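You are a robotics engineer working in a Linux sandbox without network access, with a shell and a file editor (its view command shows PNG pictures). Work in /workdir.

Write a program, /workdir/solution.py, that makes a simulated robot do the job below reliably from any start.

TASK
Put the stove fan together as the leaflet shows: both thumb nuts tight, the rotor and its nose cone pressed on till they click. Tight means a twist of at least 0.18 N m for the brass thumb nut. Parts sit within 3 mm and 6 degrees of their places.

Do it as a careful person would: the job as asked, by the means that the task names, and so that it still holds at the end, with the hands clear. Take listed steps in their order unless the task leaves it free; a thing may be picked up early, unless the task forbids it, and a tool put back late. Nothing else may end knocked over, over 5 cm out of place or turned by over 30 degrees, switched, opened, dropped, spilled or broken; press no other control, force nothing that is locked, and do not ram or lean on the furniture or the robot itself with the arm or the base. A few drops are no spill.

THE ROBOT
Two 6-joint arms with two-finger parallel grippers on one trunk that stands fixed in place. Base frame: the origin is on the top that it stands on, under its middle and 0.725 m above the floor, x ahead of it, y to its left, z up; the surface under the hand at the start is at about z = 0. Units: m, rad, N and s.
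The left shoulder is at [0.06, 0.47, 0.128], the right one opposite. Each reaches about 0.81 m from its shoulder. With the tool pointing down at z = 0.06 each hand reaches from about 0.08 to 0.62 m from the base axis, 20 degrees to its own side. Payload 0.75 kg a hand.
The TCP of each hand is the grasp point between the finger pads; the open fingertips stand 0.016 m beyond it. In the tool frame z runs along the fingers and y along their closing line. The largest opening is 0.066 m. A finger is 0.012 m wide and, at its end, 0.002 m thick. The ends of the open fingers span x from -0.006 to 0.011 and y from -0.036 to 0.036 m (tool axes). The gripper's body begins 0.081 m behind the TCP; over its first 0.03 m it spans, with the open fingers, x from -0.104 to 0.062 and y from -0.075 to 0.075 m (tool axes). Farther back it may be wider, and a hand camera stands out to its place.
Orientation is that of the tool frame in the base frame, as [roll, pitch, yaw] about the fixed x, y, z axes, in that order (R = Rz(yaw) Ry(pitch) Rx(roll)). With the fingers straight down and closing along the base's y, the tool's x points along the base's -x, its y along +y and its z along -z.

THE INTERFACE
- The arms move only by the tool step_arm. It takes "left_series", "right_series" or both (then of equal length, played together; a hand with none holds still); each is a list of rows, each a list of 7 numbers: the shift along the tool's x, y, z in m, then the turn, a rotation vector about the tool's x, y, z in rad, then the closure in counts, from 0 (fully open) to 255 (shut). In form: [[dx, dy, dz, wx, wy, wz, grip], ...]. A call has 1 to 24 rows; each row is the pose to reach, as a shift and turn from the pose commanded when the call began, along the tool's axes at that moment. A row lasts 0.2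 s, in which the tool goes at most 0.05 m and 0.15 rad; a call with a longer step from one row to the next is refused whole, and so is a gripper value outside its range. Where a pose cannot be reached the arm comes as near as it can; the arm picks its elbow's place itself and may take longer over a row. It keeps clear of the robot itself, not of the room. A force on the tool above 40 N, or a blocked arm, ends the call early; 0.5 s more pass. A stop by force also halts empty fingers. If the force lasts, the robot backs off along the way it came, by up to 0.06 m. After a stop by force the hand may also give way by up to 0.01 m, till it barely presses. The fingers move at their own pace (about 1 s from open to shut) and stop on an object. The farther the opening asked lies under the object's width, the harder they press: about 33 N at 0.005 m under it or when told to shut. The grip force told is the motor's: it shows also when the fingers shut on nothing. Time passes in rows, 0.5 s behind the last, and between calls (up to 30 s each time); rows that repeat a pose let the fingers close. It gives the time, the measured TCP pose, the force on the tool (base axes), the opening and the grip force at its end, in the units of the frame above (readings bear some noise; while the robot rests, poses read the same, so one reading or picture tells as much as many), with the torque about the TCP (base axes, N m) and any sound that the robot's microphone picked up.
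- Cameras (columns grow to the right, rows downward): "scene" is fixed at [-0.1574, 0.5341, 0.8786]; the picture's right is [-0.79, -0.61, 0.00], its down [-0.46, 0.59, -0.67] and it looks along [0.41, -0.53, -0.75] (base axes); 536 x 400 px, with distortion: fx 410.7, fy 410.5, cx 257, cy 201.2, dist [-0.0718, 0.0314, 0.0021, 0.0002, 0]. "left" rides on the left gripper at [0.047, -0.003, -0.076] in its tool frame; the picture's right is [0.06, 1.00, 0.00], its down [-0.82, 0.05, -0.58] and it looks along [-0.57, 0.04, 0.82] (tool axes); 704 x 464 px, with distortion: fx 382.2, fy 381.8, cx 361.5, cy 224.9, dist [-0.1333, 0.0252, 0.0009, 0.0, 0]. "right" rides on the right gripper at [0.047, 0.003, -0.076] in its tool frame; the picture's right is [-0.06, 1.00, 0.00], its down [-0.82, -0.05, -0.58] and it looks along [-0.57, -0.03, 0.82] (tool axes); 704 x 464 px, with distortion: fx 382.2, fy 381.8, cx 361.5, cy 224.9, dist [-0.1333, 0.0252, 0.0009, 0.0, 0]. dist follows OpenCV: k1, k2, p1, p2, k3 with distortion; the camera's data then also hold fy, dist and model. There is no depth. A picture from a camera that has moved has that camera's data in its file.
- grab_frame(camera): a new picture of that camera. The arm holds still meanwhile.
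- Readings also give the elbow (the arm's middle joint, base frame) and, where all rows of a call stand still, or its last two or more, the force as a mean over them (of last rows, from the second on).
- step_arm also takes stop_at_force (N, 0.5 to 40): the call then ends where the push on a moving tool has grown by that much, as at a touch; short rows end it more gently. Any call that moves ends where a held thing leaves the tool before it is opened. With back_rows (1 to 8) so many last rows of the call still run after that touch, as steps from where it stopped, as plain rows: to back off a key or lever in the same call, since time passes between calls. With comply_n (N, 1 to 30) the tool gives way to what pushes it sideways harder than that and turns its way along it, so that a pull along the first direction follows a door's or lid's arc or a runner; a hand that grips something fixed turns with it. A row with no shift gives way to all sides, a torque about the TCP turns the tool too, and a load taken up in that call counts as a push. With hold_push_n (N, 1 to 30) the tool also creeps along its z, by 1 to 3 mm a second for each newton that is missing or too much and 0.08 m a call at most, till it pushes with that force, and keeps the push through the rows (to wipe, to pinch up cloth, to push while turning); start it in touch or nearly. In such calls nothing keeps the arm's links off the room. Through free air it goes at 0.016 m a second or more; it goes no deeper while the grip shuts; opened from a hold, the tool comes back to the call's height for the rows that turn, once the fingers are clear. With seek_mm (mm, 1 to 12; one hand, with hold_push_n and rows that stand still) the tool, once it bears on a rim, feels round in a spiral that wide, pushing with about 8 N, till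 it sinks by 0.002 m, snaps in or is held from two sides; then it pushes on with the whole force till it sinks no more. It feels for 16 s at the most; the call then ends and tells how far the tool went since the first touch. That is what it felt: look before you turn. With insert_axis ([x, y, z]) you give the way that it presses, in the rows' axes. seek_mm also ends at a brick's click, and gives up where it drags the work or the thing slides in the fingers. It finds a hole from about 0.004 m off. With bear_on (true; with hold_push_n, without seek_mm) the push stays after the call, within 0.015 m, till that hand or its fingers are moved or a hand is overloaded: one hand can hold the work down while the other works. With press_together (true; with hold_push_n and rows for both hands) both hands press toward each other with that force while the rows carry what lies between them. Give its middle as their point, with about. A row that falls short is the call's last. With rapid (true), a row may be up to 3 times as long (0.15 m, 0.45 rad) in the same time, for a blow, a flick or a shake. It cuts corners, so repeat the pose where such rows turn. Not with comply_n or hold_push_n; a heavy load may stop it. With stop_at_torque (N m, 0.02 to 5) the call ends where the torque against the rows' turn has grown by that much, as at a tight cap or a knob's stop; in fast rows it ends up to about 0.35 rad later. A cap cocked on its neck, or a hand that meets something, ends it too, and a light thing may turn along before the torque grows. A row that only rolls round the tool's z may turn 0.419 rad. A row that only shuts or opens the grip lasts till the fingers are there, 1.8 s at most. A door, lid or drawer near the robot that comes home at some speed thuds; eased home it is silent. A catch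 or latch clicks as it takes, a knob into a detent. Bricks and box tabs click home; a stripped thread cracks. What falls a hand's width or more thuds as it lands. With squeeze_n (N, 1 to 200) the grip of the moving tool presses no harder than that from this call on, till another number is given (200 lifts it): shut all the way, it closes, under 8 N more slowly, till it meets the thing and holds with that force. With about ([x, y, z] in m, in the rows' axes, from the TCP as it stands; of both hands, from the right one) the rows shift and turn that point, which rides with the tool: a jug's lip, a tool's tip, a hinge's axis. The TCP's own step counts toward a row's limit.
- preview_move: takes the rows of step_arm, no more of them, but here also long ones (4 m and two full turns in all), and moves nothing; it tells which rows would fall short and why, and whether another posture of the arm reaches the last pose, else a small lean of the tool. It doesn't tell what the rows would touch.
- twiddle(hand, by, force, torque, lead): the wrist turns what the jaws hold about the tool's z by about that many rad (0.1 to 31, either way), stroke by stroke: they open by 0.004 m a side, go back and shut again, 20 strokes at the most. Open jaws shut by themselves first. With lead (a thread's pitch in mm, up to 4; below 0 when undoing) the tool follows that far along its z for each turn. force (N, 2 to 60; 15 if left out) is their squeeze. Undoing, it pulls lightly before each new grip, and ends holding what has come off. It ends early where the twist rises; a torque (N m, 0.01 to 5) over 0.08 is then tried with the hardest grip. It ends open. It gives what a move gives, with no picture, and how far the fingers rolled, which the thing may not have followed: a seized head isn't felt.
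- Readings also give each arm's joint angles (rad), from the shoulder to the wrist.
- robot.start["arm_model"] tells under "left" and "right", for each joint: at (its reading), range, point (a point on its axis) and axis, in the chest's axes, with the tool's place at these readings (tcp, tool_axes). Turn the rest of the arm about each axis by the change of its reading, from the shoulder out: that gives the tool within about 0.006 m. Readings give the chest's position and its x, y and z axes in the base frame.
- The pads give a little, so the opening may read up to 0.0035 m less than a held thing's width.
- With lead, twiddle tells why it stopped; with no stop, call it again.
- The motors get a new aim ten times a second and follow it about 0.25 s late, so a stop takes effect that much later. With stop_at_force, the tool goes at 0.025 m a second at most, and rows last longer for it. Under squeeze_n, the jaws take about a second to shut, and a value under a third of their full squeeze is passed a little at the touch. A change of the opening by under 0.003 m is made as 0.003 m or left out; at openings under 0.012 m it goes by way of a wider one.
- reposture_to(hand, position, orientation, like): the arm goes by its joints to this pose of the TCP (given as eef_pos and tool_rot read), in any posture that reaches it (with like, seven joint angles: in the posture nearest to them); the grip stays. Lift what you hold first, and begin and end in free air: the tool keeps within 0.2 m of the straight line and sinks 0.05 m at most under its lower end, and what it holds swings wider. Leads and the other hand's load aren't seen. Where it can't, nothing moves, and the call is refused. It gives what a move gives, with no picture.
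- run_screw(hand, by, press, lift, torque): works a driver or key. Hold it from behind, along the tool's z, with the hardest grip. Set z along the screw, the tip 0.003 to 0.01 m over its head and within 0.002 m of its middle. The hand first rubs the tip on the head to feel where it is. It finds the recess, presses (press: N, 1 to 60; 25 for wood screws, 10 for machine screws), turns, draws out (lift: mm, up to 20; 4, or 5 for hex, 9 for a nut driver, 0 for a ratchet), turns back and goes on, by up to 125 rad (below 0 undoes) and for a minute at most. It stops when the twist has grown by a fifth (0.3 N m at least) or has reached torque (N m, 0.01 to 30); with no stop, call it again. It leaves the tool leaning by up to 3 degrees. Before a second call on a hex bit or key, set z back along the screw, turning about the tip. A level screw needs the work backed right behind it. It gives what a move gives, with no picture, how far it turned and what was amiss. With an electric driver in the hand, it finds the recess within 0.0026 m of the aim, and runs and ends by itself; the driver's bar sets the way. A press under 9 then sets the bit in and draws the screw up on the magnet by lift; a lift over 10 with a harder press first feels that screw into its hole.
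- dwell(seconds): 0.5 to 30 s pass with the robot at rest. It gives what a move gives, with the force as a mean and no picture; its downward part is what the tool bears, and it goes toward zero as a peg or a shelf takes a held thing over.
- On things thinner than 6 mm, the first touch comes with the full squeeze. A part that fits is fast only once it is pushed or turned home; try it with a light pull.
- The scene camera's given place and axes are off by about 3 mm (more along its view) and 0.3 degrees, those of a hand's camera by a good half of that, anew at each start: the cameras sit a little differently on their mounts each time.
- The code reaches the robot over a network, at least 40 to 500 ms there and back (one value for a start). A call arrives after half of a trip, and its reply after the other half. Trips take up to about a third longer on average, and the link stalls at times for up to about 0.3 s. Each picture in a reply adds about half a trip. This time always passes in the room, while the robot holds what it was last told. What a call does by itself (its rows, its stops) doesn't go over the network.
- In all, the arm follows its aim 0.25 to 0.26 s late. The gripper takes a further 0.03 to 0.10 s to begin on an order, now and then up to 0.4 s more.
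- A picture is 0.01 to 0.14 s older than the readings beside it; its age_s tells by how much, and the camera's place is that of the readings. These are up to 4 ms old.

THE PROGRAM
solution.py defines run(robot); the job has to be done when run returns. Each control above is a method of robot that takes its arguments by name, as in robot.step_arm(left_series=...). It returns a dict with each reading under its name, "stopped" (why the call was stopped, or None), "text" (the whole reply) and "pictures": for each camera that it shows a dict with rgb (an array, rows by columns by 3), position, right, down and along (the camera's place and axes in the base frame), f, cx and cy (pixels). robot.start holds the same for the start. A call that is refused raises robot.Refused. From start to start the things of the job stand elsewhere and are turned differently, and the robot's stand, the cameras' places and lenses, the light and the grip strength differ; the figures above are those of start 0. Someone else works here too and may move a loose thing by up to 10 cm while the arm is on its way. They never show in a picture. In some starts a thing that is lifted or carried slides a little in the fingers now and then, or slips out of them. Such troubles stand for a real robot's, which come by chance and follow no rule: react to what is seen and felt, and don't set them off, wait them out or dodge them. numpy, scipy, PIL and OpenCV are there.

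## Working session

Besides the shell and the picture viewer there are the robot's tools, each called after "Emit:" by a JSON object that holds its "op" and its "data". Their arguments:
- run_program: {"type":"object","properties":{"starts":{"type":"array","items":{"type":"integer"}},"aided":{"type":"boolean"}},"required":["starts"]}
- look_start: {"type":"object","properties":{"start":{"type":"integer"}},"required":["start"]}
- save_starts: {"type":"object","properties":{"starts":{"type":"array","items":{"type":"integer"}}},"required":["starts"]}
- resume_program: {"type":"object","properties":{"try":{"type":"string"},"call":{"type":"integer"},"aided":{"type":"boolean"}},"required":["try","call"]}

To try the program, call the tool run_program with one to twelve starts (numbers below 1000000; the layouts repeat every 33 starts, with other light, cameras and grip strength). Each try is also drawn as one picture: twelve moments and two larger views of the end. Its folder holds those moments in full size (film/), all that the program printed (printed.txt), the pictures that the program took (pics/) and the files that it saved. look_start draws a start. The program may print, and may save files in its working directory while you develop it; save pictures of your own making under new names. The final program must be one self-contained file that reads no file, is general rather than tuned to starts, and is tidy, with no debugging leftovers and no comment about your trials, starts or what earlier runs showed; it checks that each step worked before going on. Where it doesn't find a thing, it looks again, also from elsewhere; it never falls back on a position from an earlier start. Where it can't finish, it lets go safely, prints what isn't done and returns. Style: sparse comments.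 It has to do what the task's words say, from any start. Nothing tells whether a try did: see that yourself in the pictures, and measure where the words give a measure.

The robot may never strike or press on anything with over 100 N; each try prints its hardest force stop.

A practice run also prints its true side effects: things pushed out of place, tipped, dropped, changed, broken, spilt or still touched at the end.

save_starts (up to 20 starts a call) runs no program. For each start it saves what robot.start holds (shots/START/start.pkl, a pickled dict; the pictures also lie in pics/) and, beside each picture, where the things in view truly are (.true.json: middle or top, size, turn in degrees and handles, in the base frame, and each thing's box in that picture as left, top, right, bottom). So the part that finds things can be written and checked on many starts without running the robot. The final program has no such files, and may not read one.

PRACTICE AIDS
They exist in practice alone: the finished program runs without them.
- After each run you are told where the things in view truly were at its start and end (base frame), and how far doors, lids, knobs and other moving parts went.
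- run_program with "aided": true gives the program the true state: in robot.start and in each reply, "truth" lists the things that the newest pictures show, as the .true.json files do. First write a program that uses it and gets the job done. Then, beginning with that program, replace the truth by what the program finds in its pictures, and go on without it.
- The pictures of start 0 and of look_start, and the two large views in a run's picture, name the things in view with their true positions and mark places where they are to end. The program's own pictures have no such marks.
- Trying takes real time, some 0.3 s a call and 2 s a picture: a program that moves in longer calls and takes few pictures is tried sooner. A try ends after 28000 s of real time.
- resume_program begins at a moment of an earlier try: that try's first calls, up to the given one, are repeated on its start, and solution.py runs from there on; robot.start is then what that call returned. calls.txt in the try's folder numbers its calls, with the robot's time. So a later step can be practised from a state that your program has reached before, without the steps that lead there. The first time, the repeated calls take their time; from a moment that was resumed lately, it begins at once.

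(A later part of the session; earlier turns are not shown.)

```bash
cd /workdir/src; cat g_fan.py
```

```text
# ---------------------------------------------------------------- the job

STUD = 0.036
FAN = Shape([box(-60, 60, -43, 43, 0, 8), box(-35, 35, -24, 24, 0, 110), box(-81, 81, -42, 24, 100, 180)], step=500)
# kind: height of its seat on the stand, height at which it must find its way in, turns that fit,
# height at which it hovers, height below which it is in
SEATS = {'tile': (0.108, 0.110, np.arange(4) * PI / 2, 0.119, 0.1091),
         'sink': (0.112, 0.174, (0, PI), 0.182, 0.171),
         'motor': (0.1325, 0.1375, (0,), 0.151, 0.1345),
         'strap': (0.1455, 0.174, (0, PI), 0.182, 0.171),
         'spacer': (0.1499, 0.174, np.arange(12) * PI / 6, 0.182, 0.171),
         'nut': (0.1639, 0.174, np.arange(12) * PI / 6, 0.182, 0.172)}
TIGHT = 0.32  # at the wrist's motor, whose own friction takes about 0.05 N m of it
AXLES = {'rotor': 0.0144, 'cone': 0.0074}  # length of the pin that each goes on
SPIRAL = np.array([(0, 0), (0, 0), (0, -1), (1, 0), (-1, 0), (0, 1), (1.2, -1.2), (-1.2, -1.2), (1.2, 1.2), (-1.2, 1.2)]) * MM
PATIENCE = 3
LEAD = 0.001 / (2 * PI)  # of the studs' thread, per rad
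STROKE = 2.8
SLACK = 0.0013  # left under a nut that is run down
FLATS = PI / 4  # of a thumb nut


class Job(Hands):
    sited = tangled = False

    def in_the_way(self, site):
        """The loose things that the fan would cover or screen if it stood at the site."""
        self.stand.present = False
        near = [t for t in self.things if t.kind in GRASPS and norm(t.T[:2, 3] - site[:2, 3]) < 0.22]
        found = [t for t in near if FAN.distance(apply(inv(site) @ t.T, t.shape.P)).min() < 0.015
                 or not self.options(t, extra=[(FAN, site)])]
        self.stand.present = True
        return found

    def place_stand(self):
        """Stands the stand where both arms reach it, with the dial toward the right arm."""
        stand = self.stand
        site = min((shift(x, -0.005) for x in (0.19, 0.18, 0.2, 0.21)), key=lambda T: len(self.in_the_way(T)))
        DBG('site', site[:2, 3], [t.kind for t in self.in_the_way(site)])
        for thing in self.in_the_way(site):
            self.shift_aside(thing, lambda T: FAN.distance(apply(inv(site) @ T, thing.shape.P)).min() > 0.04
                             and self.options(thing, T, extra=[(FAN, site)]))

        def ways(T):
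            return [(cost + second, arm, hold) for cost, arm, hold in self.options(stand, T)
                    for second in [self.access(arm, stand, site, hold)[0]] if second]
        if not ways(stand.T):
            self.shift_aside(stand, ways)
        _, arm, hold = min(ways(stand.T), key=lambda w: w[0])
        self.pick(arm, stand, hold)
        self.set_down(arm, site)
        self.sited = True

    def inspect(self, arm, seat, hold):
        """Looks at the fan with the empty hand, from where that hand will work."""
        self.take_over(arm)
        arm.set_fingers(OPEN)
        self.belief.shake(self.fan, np.array([1, 1, 0, 0, 0, 10]) * 1e-3)
        tool = seat @ inv(hold)
        for offset in (shift(0.0, -0.03 * -arm.side, 0), np.eye(4)):
            T = offset @ tool
            T[2, 3] = 0.225
            self.travel(arm, arm.reach(T))
            self.confirm(arm, self.stand)

    def seat(self, kind, x, a, z=None):
        """Where a part belongs, by the part that guides it."""
        guide = self.all('sink')[0] if kind == 'motor' else self.stand
        T = upright(guide.T)
        T = pose(about(2, yaw(T) + PI * (abs(wrap(yaw(T) - yaw(self.stand.T))) > 2)), T[:3, 3]) @ shift(x) @ turn(2, a)
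        T[2, 3] = SEATS[kind][0] if z is None else z
        return T

    def ways_to_fit(self, thing, x, T=None):
        """Awkwardness, arm, pose in the hand and turn on the fan for each way to carry a part straight to its seat."""
        ways = []
        for cost, arm, hold in self.options(thing, T, [self.right] if thing.kind == 'nut' else None)[:8]:
            for a in SEATS[thing.kind][2]:
                tool = self.seat(thing.kind, x, a) @ inv(hold)
                across = abs(tool[:3, 1] @ self.stand.T[:3, 1]) > 0.9
                q = arm.reach(shift(z=SEATS[thing.kind][3] - SEATS[thing.kind][0] + 0.025) @ tool)
                if q is not None and q[2] > 0.5 and abs(q[5]) < 2.85 and across != (thing.kind in ('motor', 'strap')):
                    ways.append((cost + 0.3 * abs(q[5] + (thing.kind == 'nut')) + 0.5 * (tool[0, 0] > 0.7), arm, hold, a))
        return sorted(ways, key=lambda w: w[0])

    def bring(self, kind, x=0.0):
        """Picks a part up and lets it hover over its seat. Returns the arm and the part's turn on the fan."""
        thing = min(self.loose(kind), key=lambda t: (self.ways_to_fit(t, x) or [[99]])[0][0])
        if not self.ways_to_fit(thing, x):
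            self.shift_aside(thing, lambda T: self.ways_to_fit(thing, x, T))
        _, arm, hold, a = self.ways_to_fit(thing, x)[0]
        self.inspect(arm, self.seat(kind, x, a), hold)
        self.pick(arm, thing, hold)
        self.hoist(arm)
        self.travel(arm, arm.reach(self.seat(kind, x, a, max(SEATS[kind][3] + 0.022, 0.2)) @ inv(arm.hold)))
        self.check_hold(arm)
        self.attend(arm, kind, self.seat(kind, x, a) @ inv(arm.hold))
        return arm, a

    def attend(self, arm, kind, tool):
        """Has the other hand watch while this one works on a part, down to this pose of the tool."""
        q = arm.joints(tool)
        rolled = [np.where(WRIST, roll, q) for roll in np.linspace(-STROKE, STROKE, 12) if kind == 'nut']
        self.post_witness(arm, self.seat(kind, 0, 0)[:3, 3] + ((SEATS[kind][3] - SEATS[kind][0]) / 2 + 0.01) * UP, [arm.q, q] + rolled)

    def lead_in(self, arm, x, a):
        """Lowers the held part into the mouth of its seat, trying places round about till it goes in."""
        kind = arm.held.kind
        _, mouth, _, hover, inside = SEATS[kind]
        snug = kind in ('tile', 'motor')
        for aside in SPIRAL * (0.7 if snug else 1.1):
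            arm.line(arm.tool(arm.hover(self.seat(kind, x, a, mouth) @ inv(arm.hold), arm.hold[:3, 3], hover - mouth)))
            self.cross_check(arm)
            arm.settle(shift(*aside) @ self.seat(kind, x, a, mouth) @ inv(arm.hold), arm.hold[:3, 3], 0.0003 if snug else 0.0006, 0.012)
            DBG('aimed', self, arm, self.seat(kind, x, a, mouth))
            arm.lower(inside - 0.005, arm.hold[:3, 3], 5)
            self.belief.shake(self.fan, np.array([1, 1, 0, 0, 0, 10]) * 1e-3)
            self.cross_check(arm)
            DBG('in', kind, untwist(inv(self.seat(kind, x, a, inside)) @ arm.tool() @ arm.hold))
            if (arm.tool() @ arm.hold)[2, 3] < inside:
                return
        raise Failed(f'the {kind} does not go in')

    def mount(self, thing, T, x, sigma=PLAY):
        thing.T, thing.present, thing.mounted, thing.place = T, True, True, x
        self.belief.tie(thing, self.stand, sigma)

    def fitted(self, kind, x):
        return next((t for t in self.all(kind) if t.mounted and t.place == x), None)

    def fit_part(self, kind, x):
        rest, mouth = SEATS[kind][:2]
        arm, a = self.bring(kind, x)
        thing = arm.held
        self.lead_in(arm, x, a)
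        if mouth - rest > 0.01:
            arm.line(self.seat(kind, x, a, rest + 0.005) @ inv(arm.hold), 0.004)
            if arm.lower(rest - 0.004, arm.hold[:3, 3], 6) > 0.008:
                raise Failed(f'the {kind} does not go all the way down')
        DBG('seated', kind, untwist(inv(self.seat(kind, x, a)) @ arm.tool() @ arm.hold))
        self.release(arm, GRASPS[kind][4], 0.222 - arm.tool()[2, 3])
        self.mount(thing, self.seat(kind, x, a), x, np.array([1, 1, 1.5, 40, 40, 20]) * 1e-3)
        self.watch([self.other(arm), arm], thing)
        off = untwist(inv(self.seat(kind, x, a)) @ thing.T)
        DBG('result', kind, off)
        if norm(off[:2]) > {'tile': 0.0012, 'motor': 0.0016}.get(kind, 0.0025) or off[2] > 0.0025 or norm(off[3:]) > 0.08:
            thing.mounted = False
            raise Failed(f'the {kind} does not sit right')
        self.mount(thing, self.seat(kind, x, a) @ shift(*off[:2] / 2), x)
        self.sight(self.view, thing)

    def watch(self, arms, *parts):
        """Finds the fan again after it may have been dragged a little. The last arm has to see the parts, too."""
        self.belief.shake(self.fan, np.array([2, 2, 0, 0, 0, 30]) * 1e-3)
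        for arm in arms[:-1]:
            self.look(arm, self.stand, *parts)
        self.confirm(arms[-1], self.stand, *parts)

    def take_nut(self, nut):
        """Grips a nut on its stud by two flats, with the wrist wound back for a stroke."""
        arm, hold = self.right, next(self.holds(nut))
        facings = [turn(2, k * FLATS) @ inv(hold) for k in range(8)]
        facing = min(((q[5], k) for k, F in enumerate(facings) for q in [arm.reach(upright(nut.T) @ F)]
                      if q is not None and q[5] > -STROKE - 0.05))[1]

        def goal():
            return upright(nut.T) @ facings[facing]

        if norm((arm.tool() @ hold - nut.T)[:3, 3]) > 0.02:
            arm.set_fingers(OPEN)
            self.travel(arm, self.above(arm, goal(), 0.045))
            self.watch([arm], nut)
            self.attend(arm, 'nut', goal())
            arm.set_fingers(0.042)
            arm.line(arm.tool(arm.hover(goal(), PADS, 0.007)))
        else:
            arm.roll(arm.reach(goal())[5] - arm.q[5])
        self.watch(self.arms, nut)
        arm.descend(goal(), 0.007, 0.0008, 3)
        DBG('regrip', untwist(inv(goal()) @ arm.tool()), nut.T[2, 3] - SEATS['nut'][0], self.stand.T[:2, 3], yaw(self.stand.T))
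        arm.set_fingers(0)
        if abs(arm.width - GRASPS['nut'][1] + 0.001) > 0.004:
            raise Failed('the nut is not between the fingers')

    def let_nut_go(self, nut, turned):
        """Opens and lifts the fingers a little, and notes where the nut's flats now are. Returns the way it has left."""
        arm, hold = self.right, next(self.holds(nut))
        nut.T = pose(about(2, yaw(arm.tool() @ hold)), nut.T[:3, 3] - LEAD * turned * UP)
        self.belief.loosen(nut.rows, np.array([0.1, 0.1, 0.3, 1, 1, 0]) * 1e-3)
        arm.relax()
        arm.set_fingers(0.042)
        arm.line(arm.tool(arm.hover(nut.T @ inv(hold), PADS, 0.007)))
        self.watch([self.left])
        return nut.T[2, 3] - SEATS['nut'][0]

    def run_down(self, x):
        """Starts a nut on its stud and turns it down to just over its spacer, so that the sink stays level."""
        arm, nut = self.right, self.fitted('nut', x)
        if nut:
            self.take_nut(nut)
        else:
            self.lead_in(arm, x, self.bring('nut', x)[1])
            nut, arm.held, arm.load = arm.held, None, 0.0
            self.mount(nut, self.seat('nut', x, 0, (arm.tool() @ arm.hold)[2, 3]), x, PLAY * [1, 1, 7, 5, 5, 0.1])
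        for _ in range(14):
            start = arm.q[5]
            arm.send([arm.pressing(-1.0 * UP)] * 2)
            snug = arm.roll(np.clip((nut.T[2, 3] - SEATS['nut'][0] - SLACK) / LEAD, 0.1, STROKE - start), 0.3, stop_at_torque=0.12)
            DBG('stroke', arm.q[5] - start, snug, np.array(arm.reply[arm.name + '_ft_torque']), arm.width)
            if self.let_nut_go(nut, arm.q[5] - start) < SLACK + (0.001 if snug else 0.0004):
                nut.run_down = True
                return self.hoist(arm, 0.045)
            self.take_nut(nut)
        raise Failed('a thumb nut does not run down')

    def wring(self, torque, push):
        """Turns the gripped nut in small steps, holding the fan down by it. Returns whether it bears the torque."""
        arm, heading, borne = self.right, yaw(self.stand.T), [0, 0]
        arm.send([arm.pressing(-push * UP)] * 3)
        width = arm.width
        while arm.q[5] < STROKE - 0.3:
            arm.roll(0.025 if len(borne) < 4 or borne[-1] >= torque else np.interp(borne[-1], [0.1, 0.15, 0.3], [0.3, 0.15, 0.06]), 0.06)
            borne.append(arm.reply['right_ft_torque'][2])
            DBG('wring', arm.q[5], borne[-1], GAINS[5] * (arm.command[5] - arm.q[5]), arm.reply[arm.name + '_force'][2] / 1e3, arm.width)
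            if min(borne[-2:]) >= torque:
                return True
            if abs(arm.width - width) > 0.0005:  # the nut prises the jaws apart
                return np.mean(borne[-3:]) > 0.8 * torque
            if borne[-1] > 0.2 and len(borne) % 2:
                self.watch([self.left])
                if abs(yaw(self.stand.T) - heading) > 0.06:
                    break
        return False

    def tighten(self, x, torque):
        arm, nut = self.right, self.fitted('nut', x)
        for push in (18, 18, 20, 23, 26, 26, 26):
            self.take_nut(nut)
            start = arm.q[5]
            tight = self.wring(torque, push)
            left = self.let_nut_go(nut, arm.q[5] - start)
            DBG('tight', tight, left, self.stand.T[:2, 3], yaw(self.stand.T))
            if tight and left < 0.002:
                nut.twist = torque
                return self.hoist(arm, 0.045)
        raise Failed('a thumb nut does not come tight')

    def axle(self, kind):
        """Where the rotor or the cone belongs."""
        T = pose(self.stand.T[:3, :3] @ about(0, PI / 2), apply(self.all('motor')[0].T, np.array([0, -0.0266, 0.014])))
        if kind == 'cone':
            T[:3, 3] = apply(self.all('rotor')[0].T, 0.0246 * UP)
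        return T

    def level_tool(self, kind, hold, gap, aside=(0, 0)):
        """The tool's pose, camera aslant, with the part on its axle and this gap to its place."""
        x = inv(hold)[:3, 0]
        return self.axle(kind) @ shift(*aside, gap) @ turn(2, 0.8 - np.arctan2(x[1], x[0])) @ inv(hold)

    def behind(self, gap):
        """The left hand's pose with its fingertips this far from the back of the sink."""
        return upright(self.stand.T) @ shift(0, 0.02 + FINGERTIP + gap, 0.14) @ turn(0, PI / 2) @ turn(2, -PI / 2)

    def gap(self, kind):
        """How far the part in the right hand is from its place."""
        off = (inv(self.axle(kind)) @ self.right.tool() @ self.right.hold)[:3, 3]
        DBG('gap', kind, off)
        return off[2]

    def clicked(self):
        return self.left.clicked or self.right.clicked

    def on_axle(self, kind):
        return self.clicked() or -0.004 < self.gap(kind) < AXLES[kind] - 0.0033

    def follow_fan(self, sigma):
        self.belief.shake(self.fan, np.array(sigma) * 1e-3)
        for arm in self.arms:
            self.look(arm, self.stand)

    def both(self, commands, rows):
        """Moves both arms at once. Returns the larger of their forces."""
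        series = {}
        for arm, command in zip(self.arms, commands):
            series.update(arm.series(list(np.linspace(arm.command, command, rows + 1)[1:]) + [command] * 3))
        reply = self.left.robot.step_arm(**series)
        for arm, command in zip(self.arms, commands):
            arm.finish(reply, command, may_stop=True)
        if reply['stopped']:
            raise Failed(f"the press was stopped: {reply['stopped']}")
        return max(norm(reply.get(arm.name + '_mean force', reply[arm.name + '_force'])) for arm in self.arms)

    def thread(self, kind):
        """Holds the part before its axle while the left hand rocks the fan into it. Returns the left hand's pose at the upright fan."""
        arm, depth = self.right, AXLES[kind]
        for aside in SPIRAL:
            arm.settle(self.level_tool(kind, arm.hold, depth + 0.0015, aside), arm.hold[:3, 3], 0.0005, 0.02, -0.0005, True)
            short, backing, at_rest = self.gap(kind) - depth, self.behind(0), self.belief.save()
            for reach in (0.003, 0.0055, 0.008):
                self.left.line(backing @ shift(z=short + reach), 0.0015)
                self.follow_fan([1, 2, 1, 20, 3, 10])
                DBG('rock', reach, np.array(self.left.reply['left_force']) / 1e3)
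                if self.on_axle(kind):
                    return backing
                if self.left.reply['left_force'] @ backing[:3, 2] < -8:
                    break
            self.left.line(backing @ shift(z=-0.002), 0.002)
            self.belief.restore(at_rest)
            self.follow_fan([1, 1, 0, 0, 0, 10])
        raise Failed(f'the {kind} does not go on')

    def squeeze(self, backing):
        """Presses with the right hand against the left, harder and harder, till it clicks."""
        left, right = self.arms
        start = right.tool() @ shift(z=(inv(backing) @ left.tool())[2, 3] + 0.001)
        goals = left.joints(backing), right.joints(start)
        self.both([arm.aim(q, np.sign(q - arm.q)) for arm, q in zip(self.arms, goals)], 6)
        along = start[:3, 2]
        for force in np.arange(2.0, 36, 2):
            if self.clicked():
                break
            ahead = right.joints(start @ shift(z=(inv(start) @ right.tool())[2, 3]))
            felt = self.both([left.pressing(-force * along, q=goals[0]), right.pressing(force * along, q=ahead)], 2)
            DBG('squeeze', int(force), np.array(left.reply['left_mean force']) / 1e3, np.array(left.reply['right_mean force']) / 1e3, untwist(inv(start) @ right.tool()), (left.tool() - backing)[:3, 3], right.width)
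            if felt > 33.5:
                break
        self.both([arm.aim(arm.q, 0) for arm in self.arms], 6)

    def press_on(self, kind):
        arm, part, depth = self.right, self.loose(kind)[0], AXLES[kind]
        if not self.options(part, arms=[arm]):
            self.shift_aside(part, lambda T: self.options(part, T, [arm]))
        hold = self.options(part, arms=[arm])[0][2]
        self.take_over(arm)
        self.travel(arm, arm.reach(self.level_tool(kind, hold, depth + 0.045)))
        self.watch([arm], *[t for t in self.fan if t.kind == 'rotor'])
        arm.line(self.level_tool(kind, hold, depth + 0.012))
        self.confirm(arm, self.stand)
        arm.line(self.level_tool(kind, hold, depth + 0.045))
        self.pick(arm, part, hold)
        self.hoist(arm)
        self.travel(arm, arm.reach(self.level_tool(kind, arm.hold, depth + 0.045)))
        self.check_hold(arm)
        self.travel(self.left, self.left.reach(self.behind(0.06)))
        for gap in (0.025, 0.008, 0.003):
            self.confirm(self.left, self.stand)
            self.left.line(self.behind(gap), 0.2 * gap + 0.001)
        for gap in (0.02, 0.005, 0.002):
            self.look(arm, self.stand)
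            arm.line(self.level_tool(kind, arm.hold, depth + gap), 0.2 * gap + 0.001)
        self.look(arm, self.stand)
        self.left.clicked = self.right.clicked = False
        backing = self.thread(kind)
        try:
            for _ in range(3):
                self.squeeze(backing)
                self.follow_fan([1, 2, 1, 20, 3, 10])
                DBG('clicked', self.clicked(), self.gap(kind))
                if self.clicked():
                    break
                if not self.on_axle(kind):
                    raise Failed(f'the {kind} has missed its axle')
                backing = self.behind(0)
        finally:
            if self.on_axle(kind):
                self.leave_on_axle(part)
        self.watch([arm], part)
        DBG('pressed', (inv(self.axle(kind)) @ part.T)[:3, 3])

    def leave_on_axle(self, part):
        arm, axle = self.right, self.axle(part.kind)
        held = inv(axle) @ arm.tool() @ arm.hold
        self.mount(part, axle @ shift(z=0 if self.clicked() else held[2, 3]) @ turn(2, yaw(held)), 0,
                   np.array([0.5, 0.5, 1.5, 10, 10, 100 * (part.kind == 'rotor')]) * 1e-3)
        arm.held, arm.load, part.clicked = None, 0.0, self.clicked()
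        arm.set_fingers(0.045)
        for hand in self.arms[::-1]:
            hand.line(hand.tool() @ shift(z=-0.045))
        arm.set_fingers(OPEN)
        self.belief.shake(self.fan, np.array([1, 2, 1, 20, 3, 10]) * 1e-3)
        self.belief.level(self.stand)

    def get_clear(self):
        for arm in self.arms[::-1]:
            self.withdraw(arm)
        if self.stand:
            self.belief.level(self.stand)
        self.tangled = False

    def steps(self):
        """What is still to do, in order: the step's name, its method and the method's arguments."""
        if self.tangled:
            yield 'getting the hands clear', self.get_clear
        for kind in self.missing():
            yield f'finding the {kind}', self.survey
        for arm in self.arms:
            if arm.held:
                yield f'putting the {arm.held.kind} back', self.put_back, arm
        if not self.sited:
            yield 'setting up the stand', self.place_stand
        for kind, x in (('tile', 0), ('sink', 0), ('motor', 0), ('strap', 0), ('spacer', STUD), ('spacer', -STUD)):
            if not self.fitted(kind, x):
                yield f'fitting the {kind}', self.fit_part, kind, x
        for x in (STUD, -STUD):
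            if not getattr(self.fitted('nut', x), 'run_down', False):
                yield 'running a thumb nut down', self.run_down, x
        for x, torque in ((-STUD, 0.15), (STUD, TIGHT), (-STUD, TIGHT)):
            if getattr(self.fitted('nut', x), 'twist', 0) < torque:
                yield 'tightening a thumb nut', self.tighten, x, torque
        for kind in AXLES:
            if not self.fitted(kind, 0):
                yield f'pressing the {kind} on', self.press_on, kind

    def work(self):
        """Does the steps, taking up again what went wrong, till all is done or one step has failed too often."""
        failures = Counter()
        for name, method, *arguments in iter(lambda: next(self.steps(), None), None):
            DBG('step', self, name)
            try:
                method(*arguments)
            except Exception as trouble:
                print(f'Trouble while {name}: {trouble}')
                DBG('trouble', trouble)
                self.tangled = True
                if isinstance(trouble, Lost):
                    self.forget(trouble.thing)
                failures[name] += 1
                if failures[name] > PATIENCE:
                    return

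    def leave(self):
        """Sets down whatever is still held and takes both hands away."""
        for arm in self.arms[::-1]:
            for move in (self.withdraw, self.put_back, self.park):
                try:
                    if arm.held or move != self.put_back:
                        move(arm)
                except Exception as trouble:
                    print(f'Trouble while taking the {arm.name} hand away: {trouble}')


def run(robot):
    job = Job(robot)
    job.work()
    job.leave()
    job.tangled = False
    left = list(dict.fromkeys(name for name, *_ in job.steps()))
    left += [f'pressing the {part.kind} till it clicks' for part in job.things if part.kind in AXLES and part.mounted and not part.clicked]
    print('Not done: ' + ', '.join(left) if left else 'The stove fan is put together.')
```

```bash
cd /workdir/src; cat e_scene.py; cat tail_dev.py
```

```text
# ---------------------------------------------------------------- finding things

NEEDED = {'stand': 1, 'rotor': 1, 'tile': 1, 'leaflet': 1, 'sink': 1, 'motor': 1, 'strap': 1, 'nut': 2, 'spacer': 2, 'cone': 1}
# kind: colour, radius of its patch of colour, turns that look alike (0: all)
LOOKS = {'stand': ('dark', 0.05, 2), 'rotor': ('red', 0.07, 3), 'tile on rest': ('yellow', 0.04, 2), 'tile': ('grey', 0.025, 4),
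         'leaflet': (None, 0.025, 1), 'sink': ('grey', 0.05, 2), 'motor': ('yellow', 0.018, 1), 'strap': ('dark', 0.03, 2),
         'nut': ('yellow', 0.013, 0), 'spacer': ('holed', 0.009, 0), 'cone': ('shiny', 0.012, 0),
         'nut on its side': ('yellow', 0.013, 1), 'nut aslant': ('yellow', 0.013, 1), 'nut upside down': ('yellow', 0.013, 0),
         'spacer on its side': ('shiny', 0.009, 2), 'cone on its side': ('shiny', 0.012, 1),
         'strap on its side': ('dark', 0.03, 1), 'motor on its back': ('yellow', 0.018, 4)}
CELL = 0.003
ON_TABLE = np.array([0.03, 0.03, 1e-4, 1e-3, 1e-3, 0.15])
PLAY = np.array([0.5, 0.5, 0.1, 1, 1, 12]) * 1e-3  # of a part in its seat


class Scene:
    """The arms and the things on the table, as learnt from pictures."""

    def __init__(self, robot):
        self.belief = Belief()
        self.stand = None
        self.chance = np.random.default_rng(0)
        self.left, self.right = self.arms = [Arm(robot, name, self.belief) for name in ('left', 'right')]

    @property
    def things(self):
        return [t for t in self.belief.members if isinstance(t, Thing) and t.present]

    @property
    def fan(self):
        return [self.stand] + [t for t in self.things if t.mounted]

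    def all(self, kind):
        return [t for t in self.things if t.kind == kind]

    def loose(self, kind):
        return [t for t in self.all(kind) if not t.mounted]

    def other(self, arm):
        return self.left if arm is self.right else self.right

    def blockers(self, arm, shape, T, skip=()):
        """Whatever may stand between the arm's camera and a shape at T before it."""
        other = self.other(arm)
        solids = [(t.shape, t.T) for t in self.things if t not in skip] + [(FIXTURES, np.eye(4))]
        solids += [(a.held.shape, a.tool() @ a.hold) for a in self.arms if a.held and a.held not in skip]
        if other.tool()[2, 3] < 0.245:
            solids.append((finger_shape(round(other.width / MM)), other.tool()))
        sight = apply(arm.eye(), apply(T, shape.middle) * np.linspace(0, 1, 30)[:, None])
        return [(s, inv(arm.eye()) @ P) for s, P in solids if s.distance(apply(inv(P), sight)).min() < shape.size]

    def sight(self, view, thing, least=0.33, riders=()):
        """Fits a thing, with what rides on it, in a picture and learns from a good fit. Returns the score and the share in sight."""
        T, H, spread = self.belief.expect(view.arm, thing)
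        shape, middle = thing.shape, apply(T, thing.shape.middle)
        if middle[2] < 0.03 or norm(middle) > 0.6 + shape.size:
            return 0.0, 0.0
        if riders:
            shape = Assembly([(t.shape, inv(thing.T) @ t.T) for t in [thing, *riders]])
            spread = spread + np.diag(4 * thing.roughness) ** 2
        blockers = self.blockers(view.arm, shape, T, [thing, *riders])
        weight, share = view.outline(shape, T, blockers)[3:]
        if share < 0.25 and weight.sum() < 60:
            return 0.0, 0.0
        scale = view.f[0] / middle[2]
        across = np.eye(3) - np.outer(unit(middle), unit(middle))
        blur = scale * np.sqrt(np.linalg.eigvalsh(across @ T[:3, :3] @ spread[:3, :3] @ T[:3, :3].T @ across)[-1])
        swing = scale * shape.size * np.sqrt(np.trace(spread[3:, 3:]))
        start = view.slide(shape, T, 3 * blur + 2, blockers)[1] if blur > 1.2 else T
        wide = min(max(swing, 0.1 * blur, 3), 9)
        found, info, score = view.fit(shape, start, T, spread, np.geomspace(wide, 2, 3 + int(wide > 3) * 3), blockers)
        offset = untwist(inv(T) @ found)
        if offset @ np.linalg.solve(spread, offset) > 40:
            score /= 2
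        elif score > least:
            self.belief.update(H, spread, offset, info)
        return score, share

    def sight_fan(self, view):
        """Fits the fan as a whole. Where it fits poorly, it may have been turned. Returns the score."""
        fan = self.fan
        score = self.sight(view, self.stand, 0.5, fan[1:])[0]
        if score > 0.5:
            return score
        before, tries = self.belief.save(), []
        for angle in [None, *np.arange(-0.9, 0.91, 0.1)]:
            if angle is not None:
                move = self.stand.T @ turn(2, angle) @ inv(self.stand.T)
                for thing in fan:
                    thing.T = move @ thing.T
                self.belief.shake(fan, ON_TABLE * [0.4, 0.4, 0, 0, 0, 0.3])
            score = self.sight(view, self.stand, 0.33, fan[1:])[0]
            tries.append((score + 0.1 * (angle is None), score, self.belief.save()))
            self.belief.restore(before)
        _, score, best = max(tries, key=lambda t: t[0])
        DBG('refind', tries[0][1], score)
        if score > 0.33:
            self.belief.restore(best)
        return score

    def study(self, view, *first):
        """Fits the fan as a whole, the given things, then the others nearby. Returns the given things' scores."""
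        eye, scores = view.arm.eye()[:3, 3], {}
        near = [t for t in self.things if t.kind != 'leaflet' and norm(t.T[:3, 3] - eye) < 0.4]
        if self.stand in near and self.fan[1:]:
            scores[self.stand] = self.sight_fan(view) if self.stand in first else self.sight(view, self.stand, 0.5, self.fan[1:])[0]
        for thing in [*first] + [t for t in near if t not in first]:
            scores.setdefault(thing, self.sight(view, thing, 0.33 if thing in first else 0.5)[0])
        DBG('study', self, view, scores)
        return [scores[thing] for thing in first]

    def review(self, views, thing):
        """Sights the thing in stored pictures. Returns its mean score, in which few sightings count for little."""
        results = []
        for view in views:
            view.arm.recall(view, self.belief)
            results.append(self.sight(view, thing) + (min(1, 0.4 / norm(view.arm.eye()[:3, 3] - thing.T[:3, 3])) ** 2,))
        score, share, near = np.array(results).T
        return (score * share * near).sum() / ((share * near).sum() + 0.25)

    def patches(self, kind, views):
        """Vacant places on the table where the pictures agree on a patch of this kind's colour, and how likely each is."""
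        colour, radius, _ = LOOKS[kind]
        x, y = np.meshgrid(np.arange(-0.03, 0.66, CELL), np.arange(-0.6, 0.54, CELL), indexing='ij')
        grid = np.stack([x, y, np.full(x.shape, min(SHAPES[kind].middle[2], 0.04))], -1)
        total, weights = np.zeros((2,) + x.shape)
        for view in views:
            view.arm.recall(view, self.belief)
            back = inv(view.arm.eye())
            P = apply(back, grid)
            uv = view.project(P).astype(np.float32)
            bare = view.uncovered([(t.shape, back @ t.T) for t in self.things] + [(FIXTURES, back)])
            cue, bare = (cv2.remap(a, uv[..., 0], uv[..., 1], cv2.INTER_NEAREST) for a in (view.cue(colour), np.uint8(bare)))
            weight = bare * (P[..., 2] > 0.05) * np.clip((0.65 - norm(P)) / 0.25, 0, 1)
            total, weights = total + weight * cue / 255, weights + weight
        mean = total / (weights + 0.3)
        away = norm(np.stack(np.mgrid[-40:41, -40:41], -1)) * CELL
        around = 1.0 * (abs(away - 1.3 * SHAPES[kind].radius - 0.012) < 0.009)
        clutter = cv2.filter2D(mean, -1, around / around.sum())
        response = cv2.GaussianBlur(mean, (0, 0), 0.5 * radius / CELL) - (3 if radius < 0.02 else 1) * clutter
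        peaks = (response >= cv2.dilate(response, np.ones((int(2 * radius / CELL) | 1,) * 2))) & (response > 0.015)
        peaks &= (abs(x - 0.315) < 0.315) & (abs(y + 0.03) < 0.54)
        ranked = sorted(zip(response[peaks], grid[peaks] * [1, 1, 0]), key=lambda p: -p[0])
        ranked = [(worth, spot) for worth, spot in ranked if self.vacant(spot)]
        return [(spot, np.sqrt(worth / ranked[0][0])) for worth, spot in ranked]

    def vacant(self, spot):
        shapes = [(t.shape, t.T) for t in self.things if t.kind != 'rest'] + [(FIXTURES, np.eye(4))]
        return all(shape.distance(apply(inv(T), spot[None] + 0.007 * UP))[0] > 0.004 for shape, T in shapes)

    def best_views(self, kind, T, views):
        """The pictures that show such a thing at T, best first."""
        rated = []
        for view in views:
            view.arm.recall(view, self.belief)
            seen = inv(view.arm.eye()) @ T
            share = view.outline(SHAPES[kind], seen, self.blockers(view.arm, SHAPES[kind], seen))[4]
            rated.append((share ** 2 / norm(seen[:3, 3]), view))
        return [view for worth, view in sorted(rated, key=lambda r: -r[0]) if worth > 0.1]

    def guesses(self, kind, views):
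        """Poses at which the pictures may show a thing of this kind, likeliest first, with their worth and picture."""
        shape, (_, radius, alike) = SHAPES[kind], LOOKS[kind]
        if kind == 'leaflet':
            spots = [((x, y, 0), 1) for x in (0.51, 0.55, 0.59) for y in np.arange(-0.36, 0.37, 0.04)]
            turns = np.radians([-93, -87])
        else:
            spots = self.patches(kind, views)[:4 if radius > 0.015 else 7]
            turns = np.arange(0, 2 * PI / alike - 0.01, PI / (18 if radius > 0.015 else 9)) if alike else [0.0]
        candidates, distinct = [], []
        for spot, worth in spots:
            for view in self.best_views(kind, shift(*spot) @ turn(2, turns[0]), views)[:2]:
                view.arm.recall(view, self.belief)
                eye = view.arm.eye()
                back = inv(eye)
                reach = 3 + 0.8 * radius * view.f[0] / norm(spot - eye[:3, 3])
                slid = sorted((view.slide(shape, back @ shift(*spot) @ turn(2, a), reach) for a in turns), key=lambda s: -s[0])
                for score, T in slid[:3 if alike == 1 and kind != 'leaflet' else 1]:
                    ray = apply(eye @ T, shape.middle) - eye[:3, 3]
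                    T = upright(eye @ T)
                    T[:3, 3] += eye[:3, 3] + ray * (shape.middle[2] - eye[2, 3]) / ray[2] - apply(T, shape.middle)
                    candidates.append((worth * score * view.outline(shape, back @ T)[4] ** 0.5, T, worth, view))
        for _, T, worth, view in sorted(candidates, key=lambda c: -c[0]):
            if all(norm(T[:2, 3] - U[:2, 3]) > 0.008 or abs(wrap(alike * (yaw(T) - yaw(U)))) > 0.3 for U, *_ in distinct):
                distinct.append((T, worth, view))
        return distinct[:5]

    def discover(self, views, *kinds):
        """Adds the likeliest thing of these kinds that the pictures show, and returns it."""
        best = 0, None, None
        for kind in kinds:
            guesses, before = self.guesses(kind, views), self.belief.save()
            least = {'cone': 0.33, 'nut': 0.5, 'spacer': 0.5}.get(kind.split()[0], 0.4)
            for T, worth, view in guesses:
                thing = Thing(kind, T, ON_TABLE * [1, 1, 1, 1, 1, 1 if LOOKS[kind][2] else 0.01], self.belief)
                view.arm.recall(view, self.belief)
                self.belief.update(*self.belief.expect(view.arm, thing)[1:], np.zeros(6), np.diag([1, 1, 0, 0, 0, 0]) / 0.003 ** 2)
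                order = sorted(views, key=lambda v: (v.arm is not view.arm, abs(views.index(v) - views.index(view))))
                score = self.review(order, thing)
                DBG('cand', kind, thing.T, score, worth)
                after = self.belief.save()
                self.belief.restore(before)
                if score > least and worth * score > best[0] and self.vacant(thing.T[:3, 3]):
                    best = worth * score, thing, after
        if best[1]:
            self.belief.restore(best[2])
        return best[1]

    def find_dial(self, stand, views):
        """Turns the stand's frame so that the bright dial is on its -y side. Returns how sure that is."""
        sums = []
        for side in (-1, 1):
            face = np.c_[ring(6, 0, n=8)[:, 0], np.full(8, side * 21.9), ring(6, 0, n=8)[:, 1] + 26] * MM
            column, ratios = face * [2, 17.6 / 21.9, 1] + 0.052 * UP, []
            for view in views:
                view.arm.recall(view, self.belief)
                T = inv(view.arm.eye()) @ stand.T
                eye = inv(T)[:3, 3]
                uv = view.project(apply(T, np.vstack([face, column])))
                hidden = any(s.hides(apply(inv(P) @ T, face), inv(P)[:3, 3]).any()
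                             for s, P in self.blockers(view.arm, stand.shape, T))
                if side * unit(eye - face[0])[1] > 0.3 and view.sees(uv).all() and not hidden:
                    light = view.image[np.rint(uv[:, 1]).astype(int), np.rint(uv[:, 0]).astype(int)].mean(1) + 0.03
                    ratios.append(np.log(np.median(light[:8]) / np.median(light[8:])))
            sums.append(np.sum(np.minimum(ratios, 1) - 0.4))
        DBG('dial', np.array(sums) / 1e3)
        if sums[1] > sums[0]:
            stand.T = stand.T @ turn(2, PI)
            self.belief.P[stand.rows[[0, 1, 3, 4]]] *= -1
            self.belief.P[:, stand.rows[[0, 1, 3, 4]]] *= -1
        return abs(sums[0] - sums[1])

    def find_stand(self, views):
        stand = self.discover(views, 'stand')
        if stand and self.find_dial(stand, views) < 0.4:
            stand.present = False
        elif stand:
            for rider in [t for t in self.belief.members if isinstance(t, Thing) and t.mounted]:
                rider.T, rider.present = stand.T @ inv(self.stand.T) @ rider.T, True
                self.belief.tie(rider, stand, PLAY)
            self.stand = stand
            return stand

    def find_tile(self, views):
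        """Looks for the tile on its wooden rest, then on the table."""
        rests = self.all('rest')
        for rest in rests:
            rest.present = False
        found = self.discover(views, 'tile on rest')
        if found:
            found.kind, found.shape = 'rest', SHAPES['rest']
            tile = Thing('tile', found.T @ shift(z=0.014), np.zeros(6), self.belief)
            self.belief.tie(tile, found, ON_TABLE * [0.03, 0.03, 1, 1, 1, 0.15])
            score = self.review(views, tile)
            DBG('tile on rest', score)
            if score > 0.4:
                return tile
            tile.present = False
        for rest in rests:
            rest.present = not found
        return self.discover(views, 'tile')

    def find(self, kind, views, may_lie):
        """Adds a thing of this kind from the pictures, and returns it."""
        if kind in ('stand', 'tile'):
            thing = self.find_stand(views) if kind == 'stand' else self.find_tile(views)
        else:
            thing = self.discover(views, kind, *[way for way in FALLEN if may_lie and way.startswith(kind)])
        for arm in self.arms:
            arm.read(arm.reply)
        return thing

    def missing(self):
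        known = Counter(t.kind.split()[0] for t in self.things + [arm.held for arm in self.arms if arm.held])
        return list((Counter(NEEDED) - known).elements())

    def forget(self, thing):
        """Notes that a thing has to be looked for."""
        for t in self.fan if thing is self.stand else [thing]:
            t.present = False
        thing.mounted = False


import pickle, os, time, traceback, sys
np.set_printoptions(precision=1,suppress=True,linewidth=220)
class Rec:
    def __init__(s,robot): s.r=robot; s.n=0; s.start=robot.start; s.Refused=robot.Refused; s.truth=robot.start.get('truth'); s.seen=set()
    def __getattr__(s,name):
        f=getattr(s.r,name)
        def g(**kw):
            s.n+=1
            try: r=f(**kw)
            except s.Refused as e: print(s.n,'REFUSED',name,e); s.n-=1; raise
            if r.get('truth'): s.truth=r['truth']
            if name!='grab_frame':
                for l in r['text'].split('\n'):
                    if l and not l.startswith(('time_s','left_','right_','chest','left joints','right joints','stops so far')): print('   [%d] %s'%(s.n,l[:300]))
            return r
        return g
REC=None; NPIC=[0]
def draw(view,items):
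    im=cv2.resize(((view.rgb[...,::-1]/255.)**0.75*255).astype(np.uint8),None,fx=2,fy=2,interpolation=cv2.INTER_CUBIC)
    for k,(sh,T) in enumerate(items):
        for u in view.outline(sh,T,[o for o in items if o[1] is not T])[1]: cv2.circle(im,tuple(np.rint((u*2+.5)*16).astype(int)),12,[(0,255,0),(0,0,255),(255,128,0),(255,0,255),(0,255,255)][k%5],-1,cv2.LINE_AA,4)
    return np.ascontiguousarray(im[::-1,::-1])
def DBG(tag,*a):
    n=REC.n
    if tag in('study','hold'):
        job,view=a[:2]; arm=view.arm; back=inv(arm.eye())
        items=[(t.shape,back@t.T) for t in job.things if t.kind!='leaflet' and norm((back@t.T)[:3,3])<0.45 and (back@t.T)[2,3]>0.02]
        if tag=='hold': items=[(arm.held.shape,a[3])]+items; print(n,'hold',arm.held.kind,'%.2f'%a[4],untwist(arm.lens()@a[3]@inv(arm.hold))*1e3,'w %.1f'%(arm.width*1e3))
        else:
            if arm.held: items=[(arm.held.shape,inv(arm.lens())@arm.hold)]+items
            print(n,'look',arm.name,' '.join('%s %.2f'%(t.kind,s) for t,s in a[2].items() if s))
        os.makedirs('dbg',exist_ok=True); cv2.imwrite('dbg/%04d.jpg'%n,draw(view,items))
        pickle.dump(dict(tag=tag,q=view.q,width=arm.width,arm=arm.name,lens=arm.lens(),eye=arm.eye(),things=[(t.kind,t.T,t.mounted) for t in job.things],held=arm.held and arm.held.kind,hold=arm.hold,found=a[3] if tag=='hold' else None),open('dbg/%04d.pkl'%n,'wb'))
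    elif tag=='cross':
        job,view,arm,found,score,change=a; back=inv(view.arm.eye())
        items=[(arm.held.shape,found),(finger_shape(round(arm.width/MM)),back@arm.tool())]+[(t.shape,back@t.T) for t in job.fan]
        cv2.imwrite('dbg/%04d.jpg'%n,draw(view,items)); print(n,'cross %.2f'%score,change*1e3)
    elif tag=='lag':
        arm=a[0]
        if arm.command is not None:
            W=np.r_[arm.reply[arm.name+'_force'],arm.reply[arm.name+'_ft_torque']]
            open('lag.txt','a').write(' '.join(map(str,[n,arm.side,*arm.q,*arm.command,*(arm.command-arm.aim(arm.q,0)),*(-W@arm.point_jacobian(arm.q,np.zeros(3))),*W,*gravity(arm.q,arm.load)]))+'\n')
    elif tag=='survey':
        out=[dict(pic=dict(rgb=v.rgb,f=v.f[0],fy=v.f[1],cx=v.c[0],cy=v.c[1],dist=v.k),q=v.q,width=0.066,arm=v.arm.name,mount=v.arm.mount) for v in a[0]]
        pickle.dump((REC.start,out),open('survey%d.pkl'%n,'wb'))
    elif tag=='cand': print('   cand',a[0],(a[1][:2,3]*1e3).round(),'%.2f'%a[2])
    elif tag=='step':
        job=a[0]; job.view=None
        for arm in job.arms: arm.robot=None; arm.reply={key:v for key,v in arm.reply.items() if key!='pictures'}
        pickle.dump((job,0,REC.n),open('ck%04d.pkl'%n,'wb'))
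        for arm in job.arms: arm.robot=REC
        print('=====',a[1],'call',n,flush=True)
    elif tag=='trouble':
        print('   at',' < '.join('%s:%d'%(f.name,f.lineno) for f in traceback.extract_tb(a[0].__traceback__)[::-1][:6]),type(a[0]).__name__)
    elif tag=='aimed':
        job,arm,T=a; print(n,'aimed',untwist(inv(T)@arm.tool()@arm.hold)*1e3)
    else: print('  ' if tag in('settle','lower') else '',n,tag,*[np.round(np.asarray(x)*1e3,1) if isinstance(x,(np.ndarray,float)) else x for x in a])
def run(robot):
    global REC
    REC=Rec(robot); sys.modules[__name__]=sys.modules.get(__name__) or type(sys)(__name__); sys.modules[__name__].__dict__.update(globals())
    if RESUME:
        job,first,REC.n=pickle.load(open(RESUME,'rb'))
        for arm in job.arms: arm.robot=REC
        for t in job.belief.members:
            if isinstance(t,Thing): t.shape=SHAPES[t.kind]
    else: job=Job(REC)
    out=sys.stdout; sys.stdout=open('log.txt','w',buffering=1)
    try:
        job.work(); job.leave(); job.tangled=False
        left=list(dict.fromkeys(name for name,*_ in job.steps())); print('END',left[:2],[(t.kind,t.clicked) for t in job.things if t.kind in AXLES])
    finally:
        sys.stdout=out
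    print(''.join(l[:110].rstrip()+'\n' for l in open('log.txt') if l.startswith(('Trouble','END')))[-500:])
```

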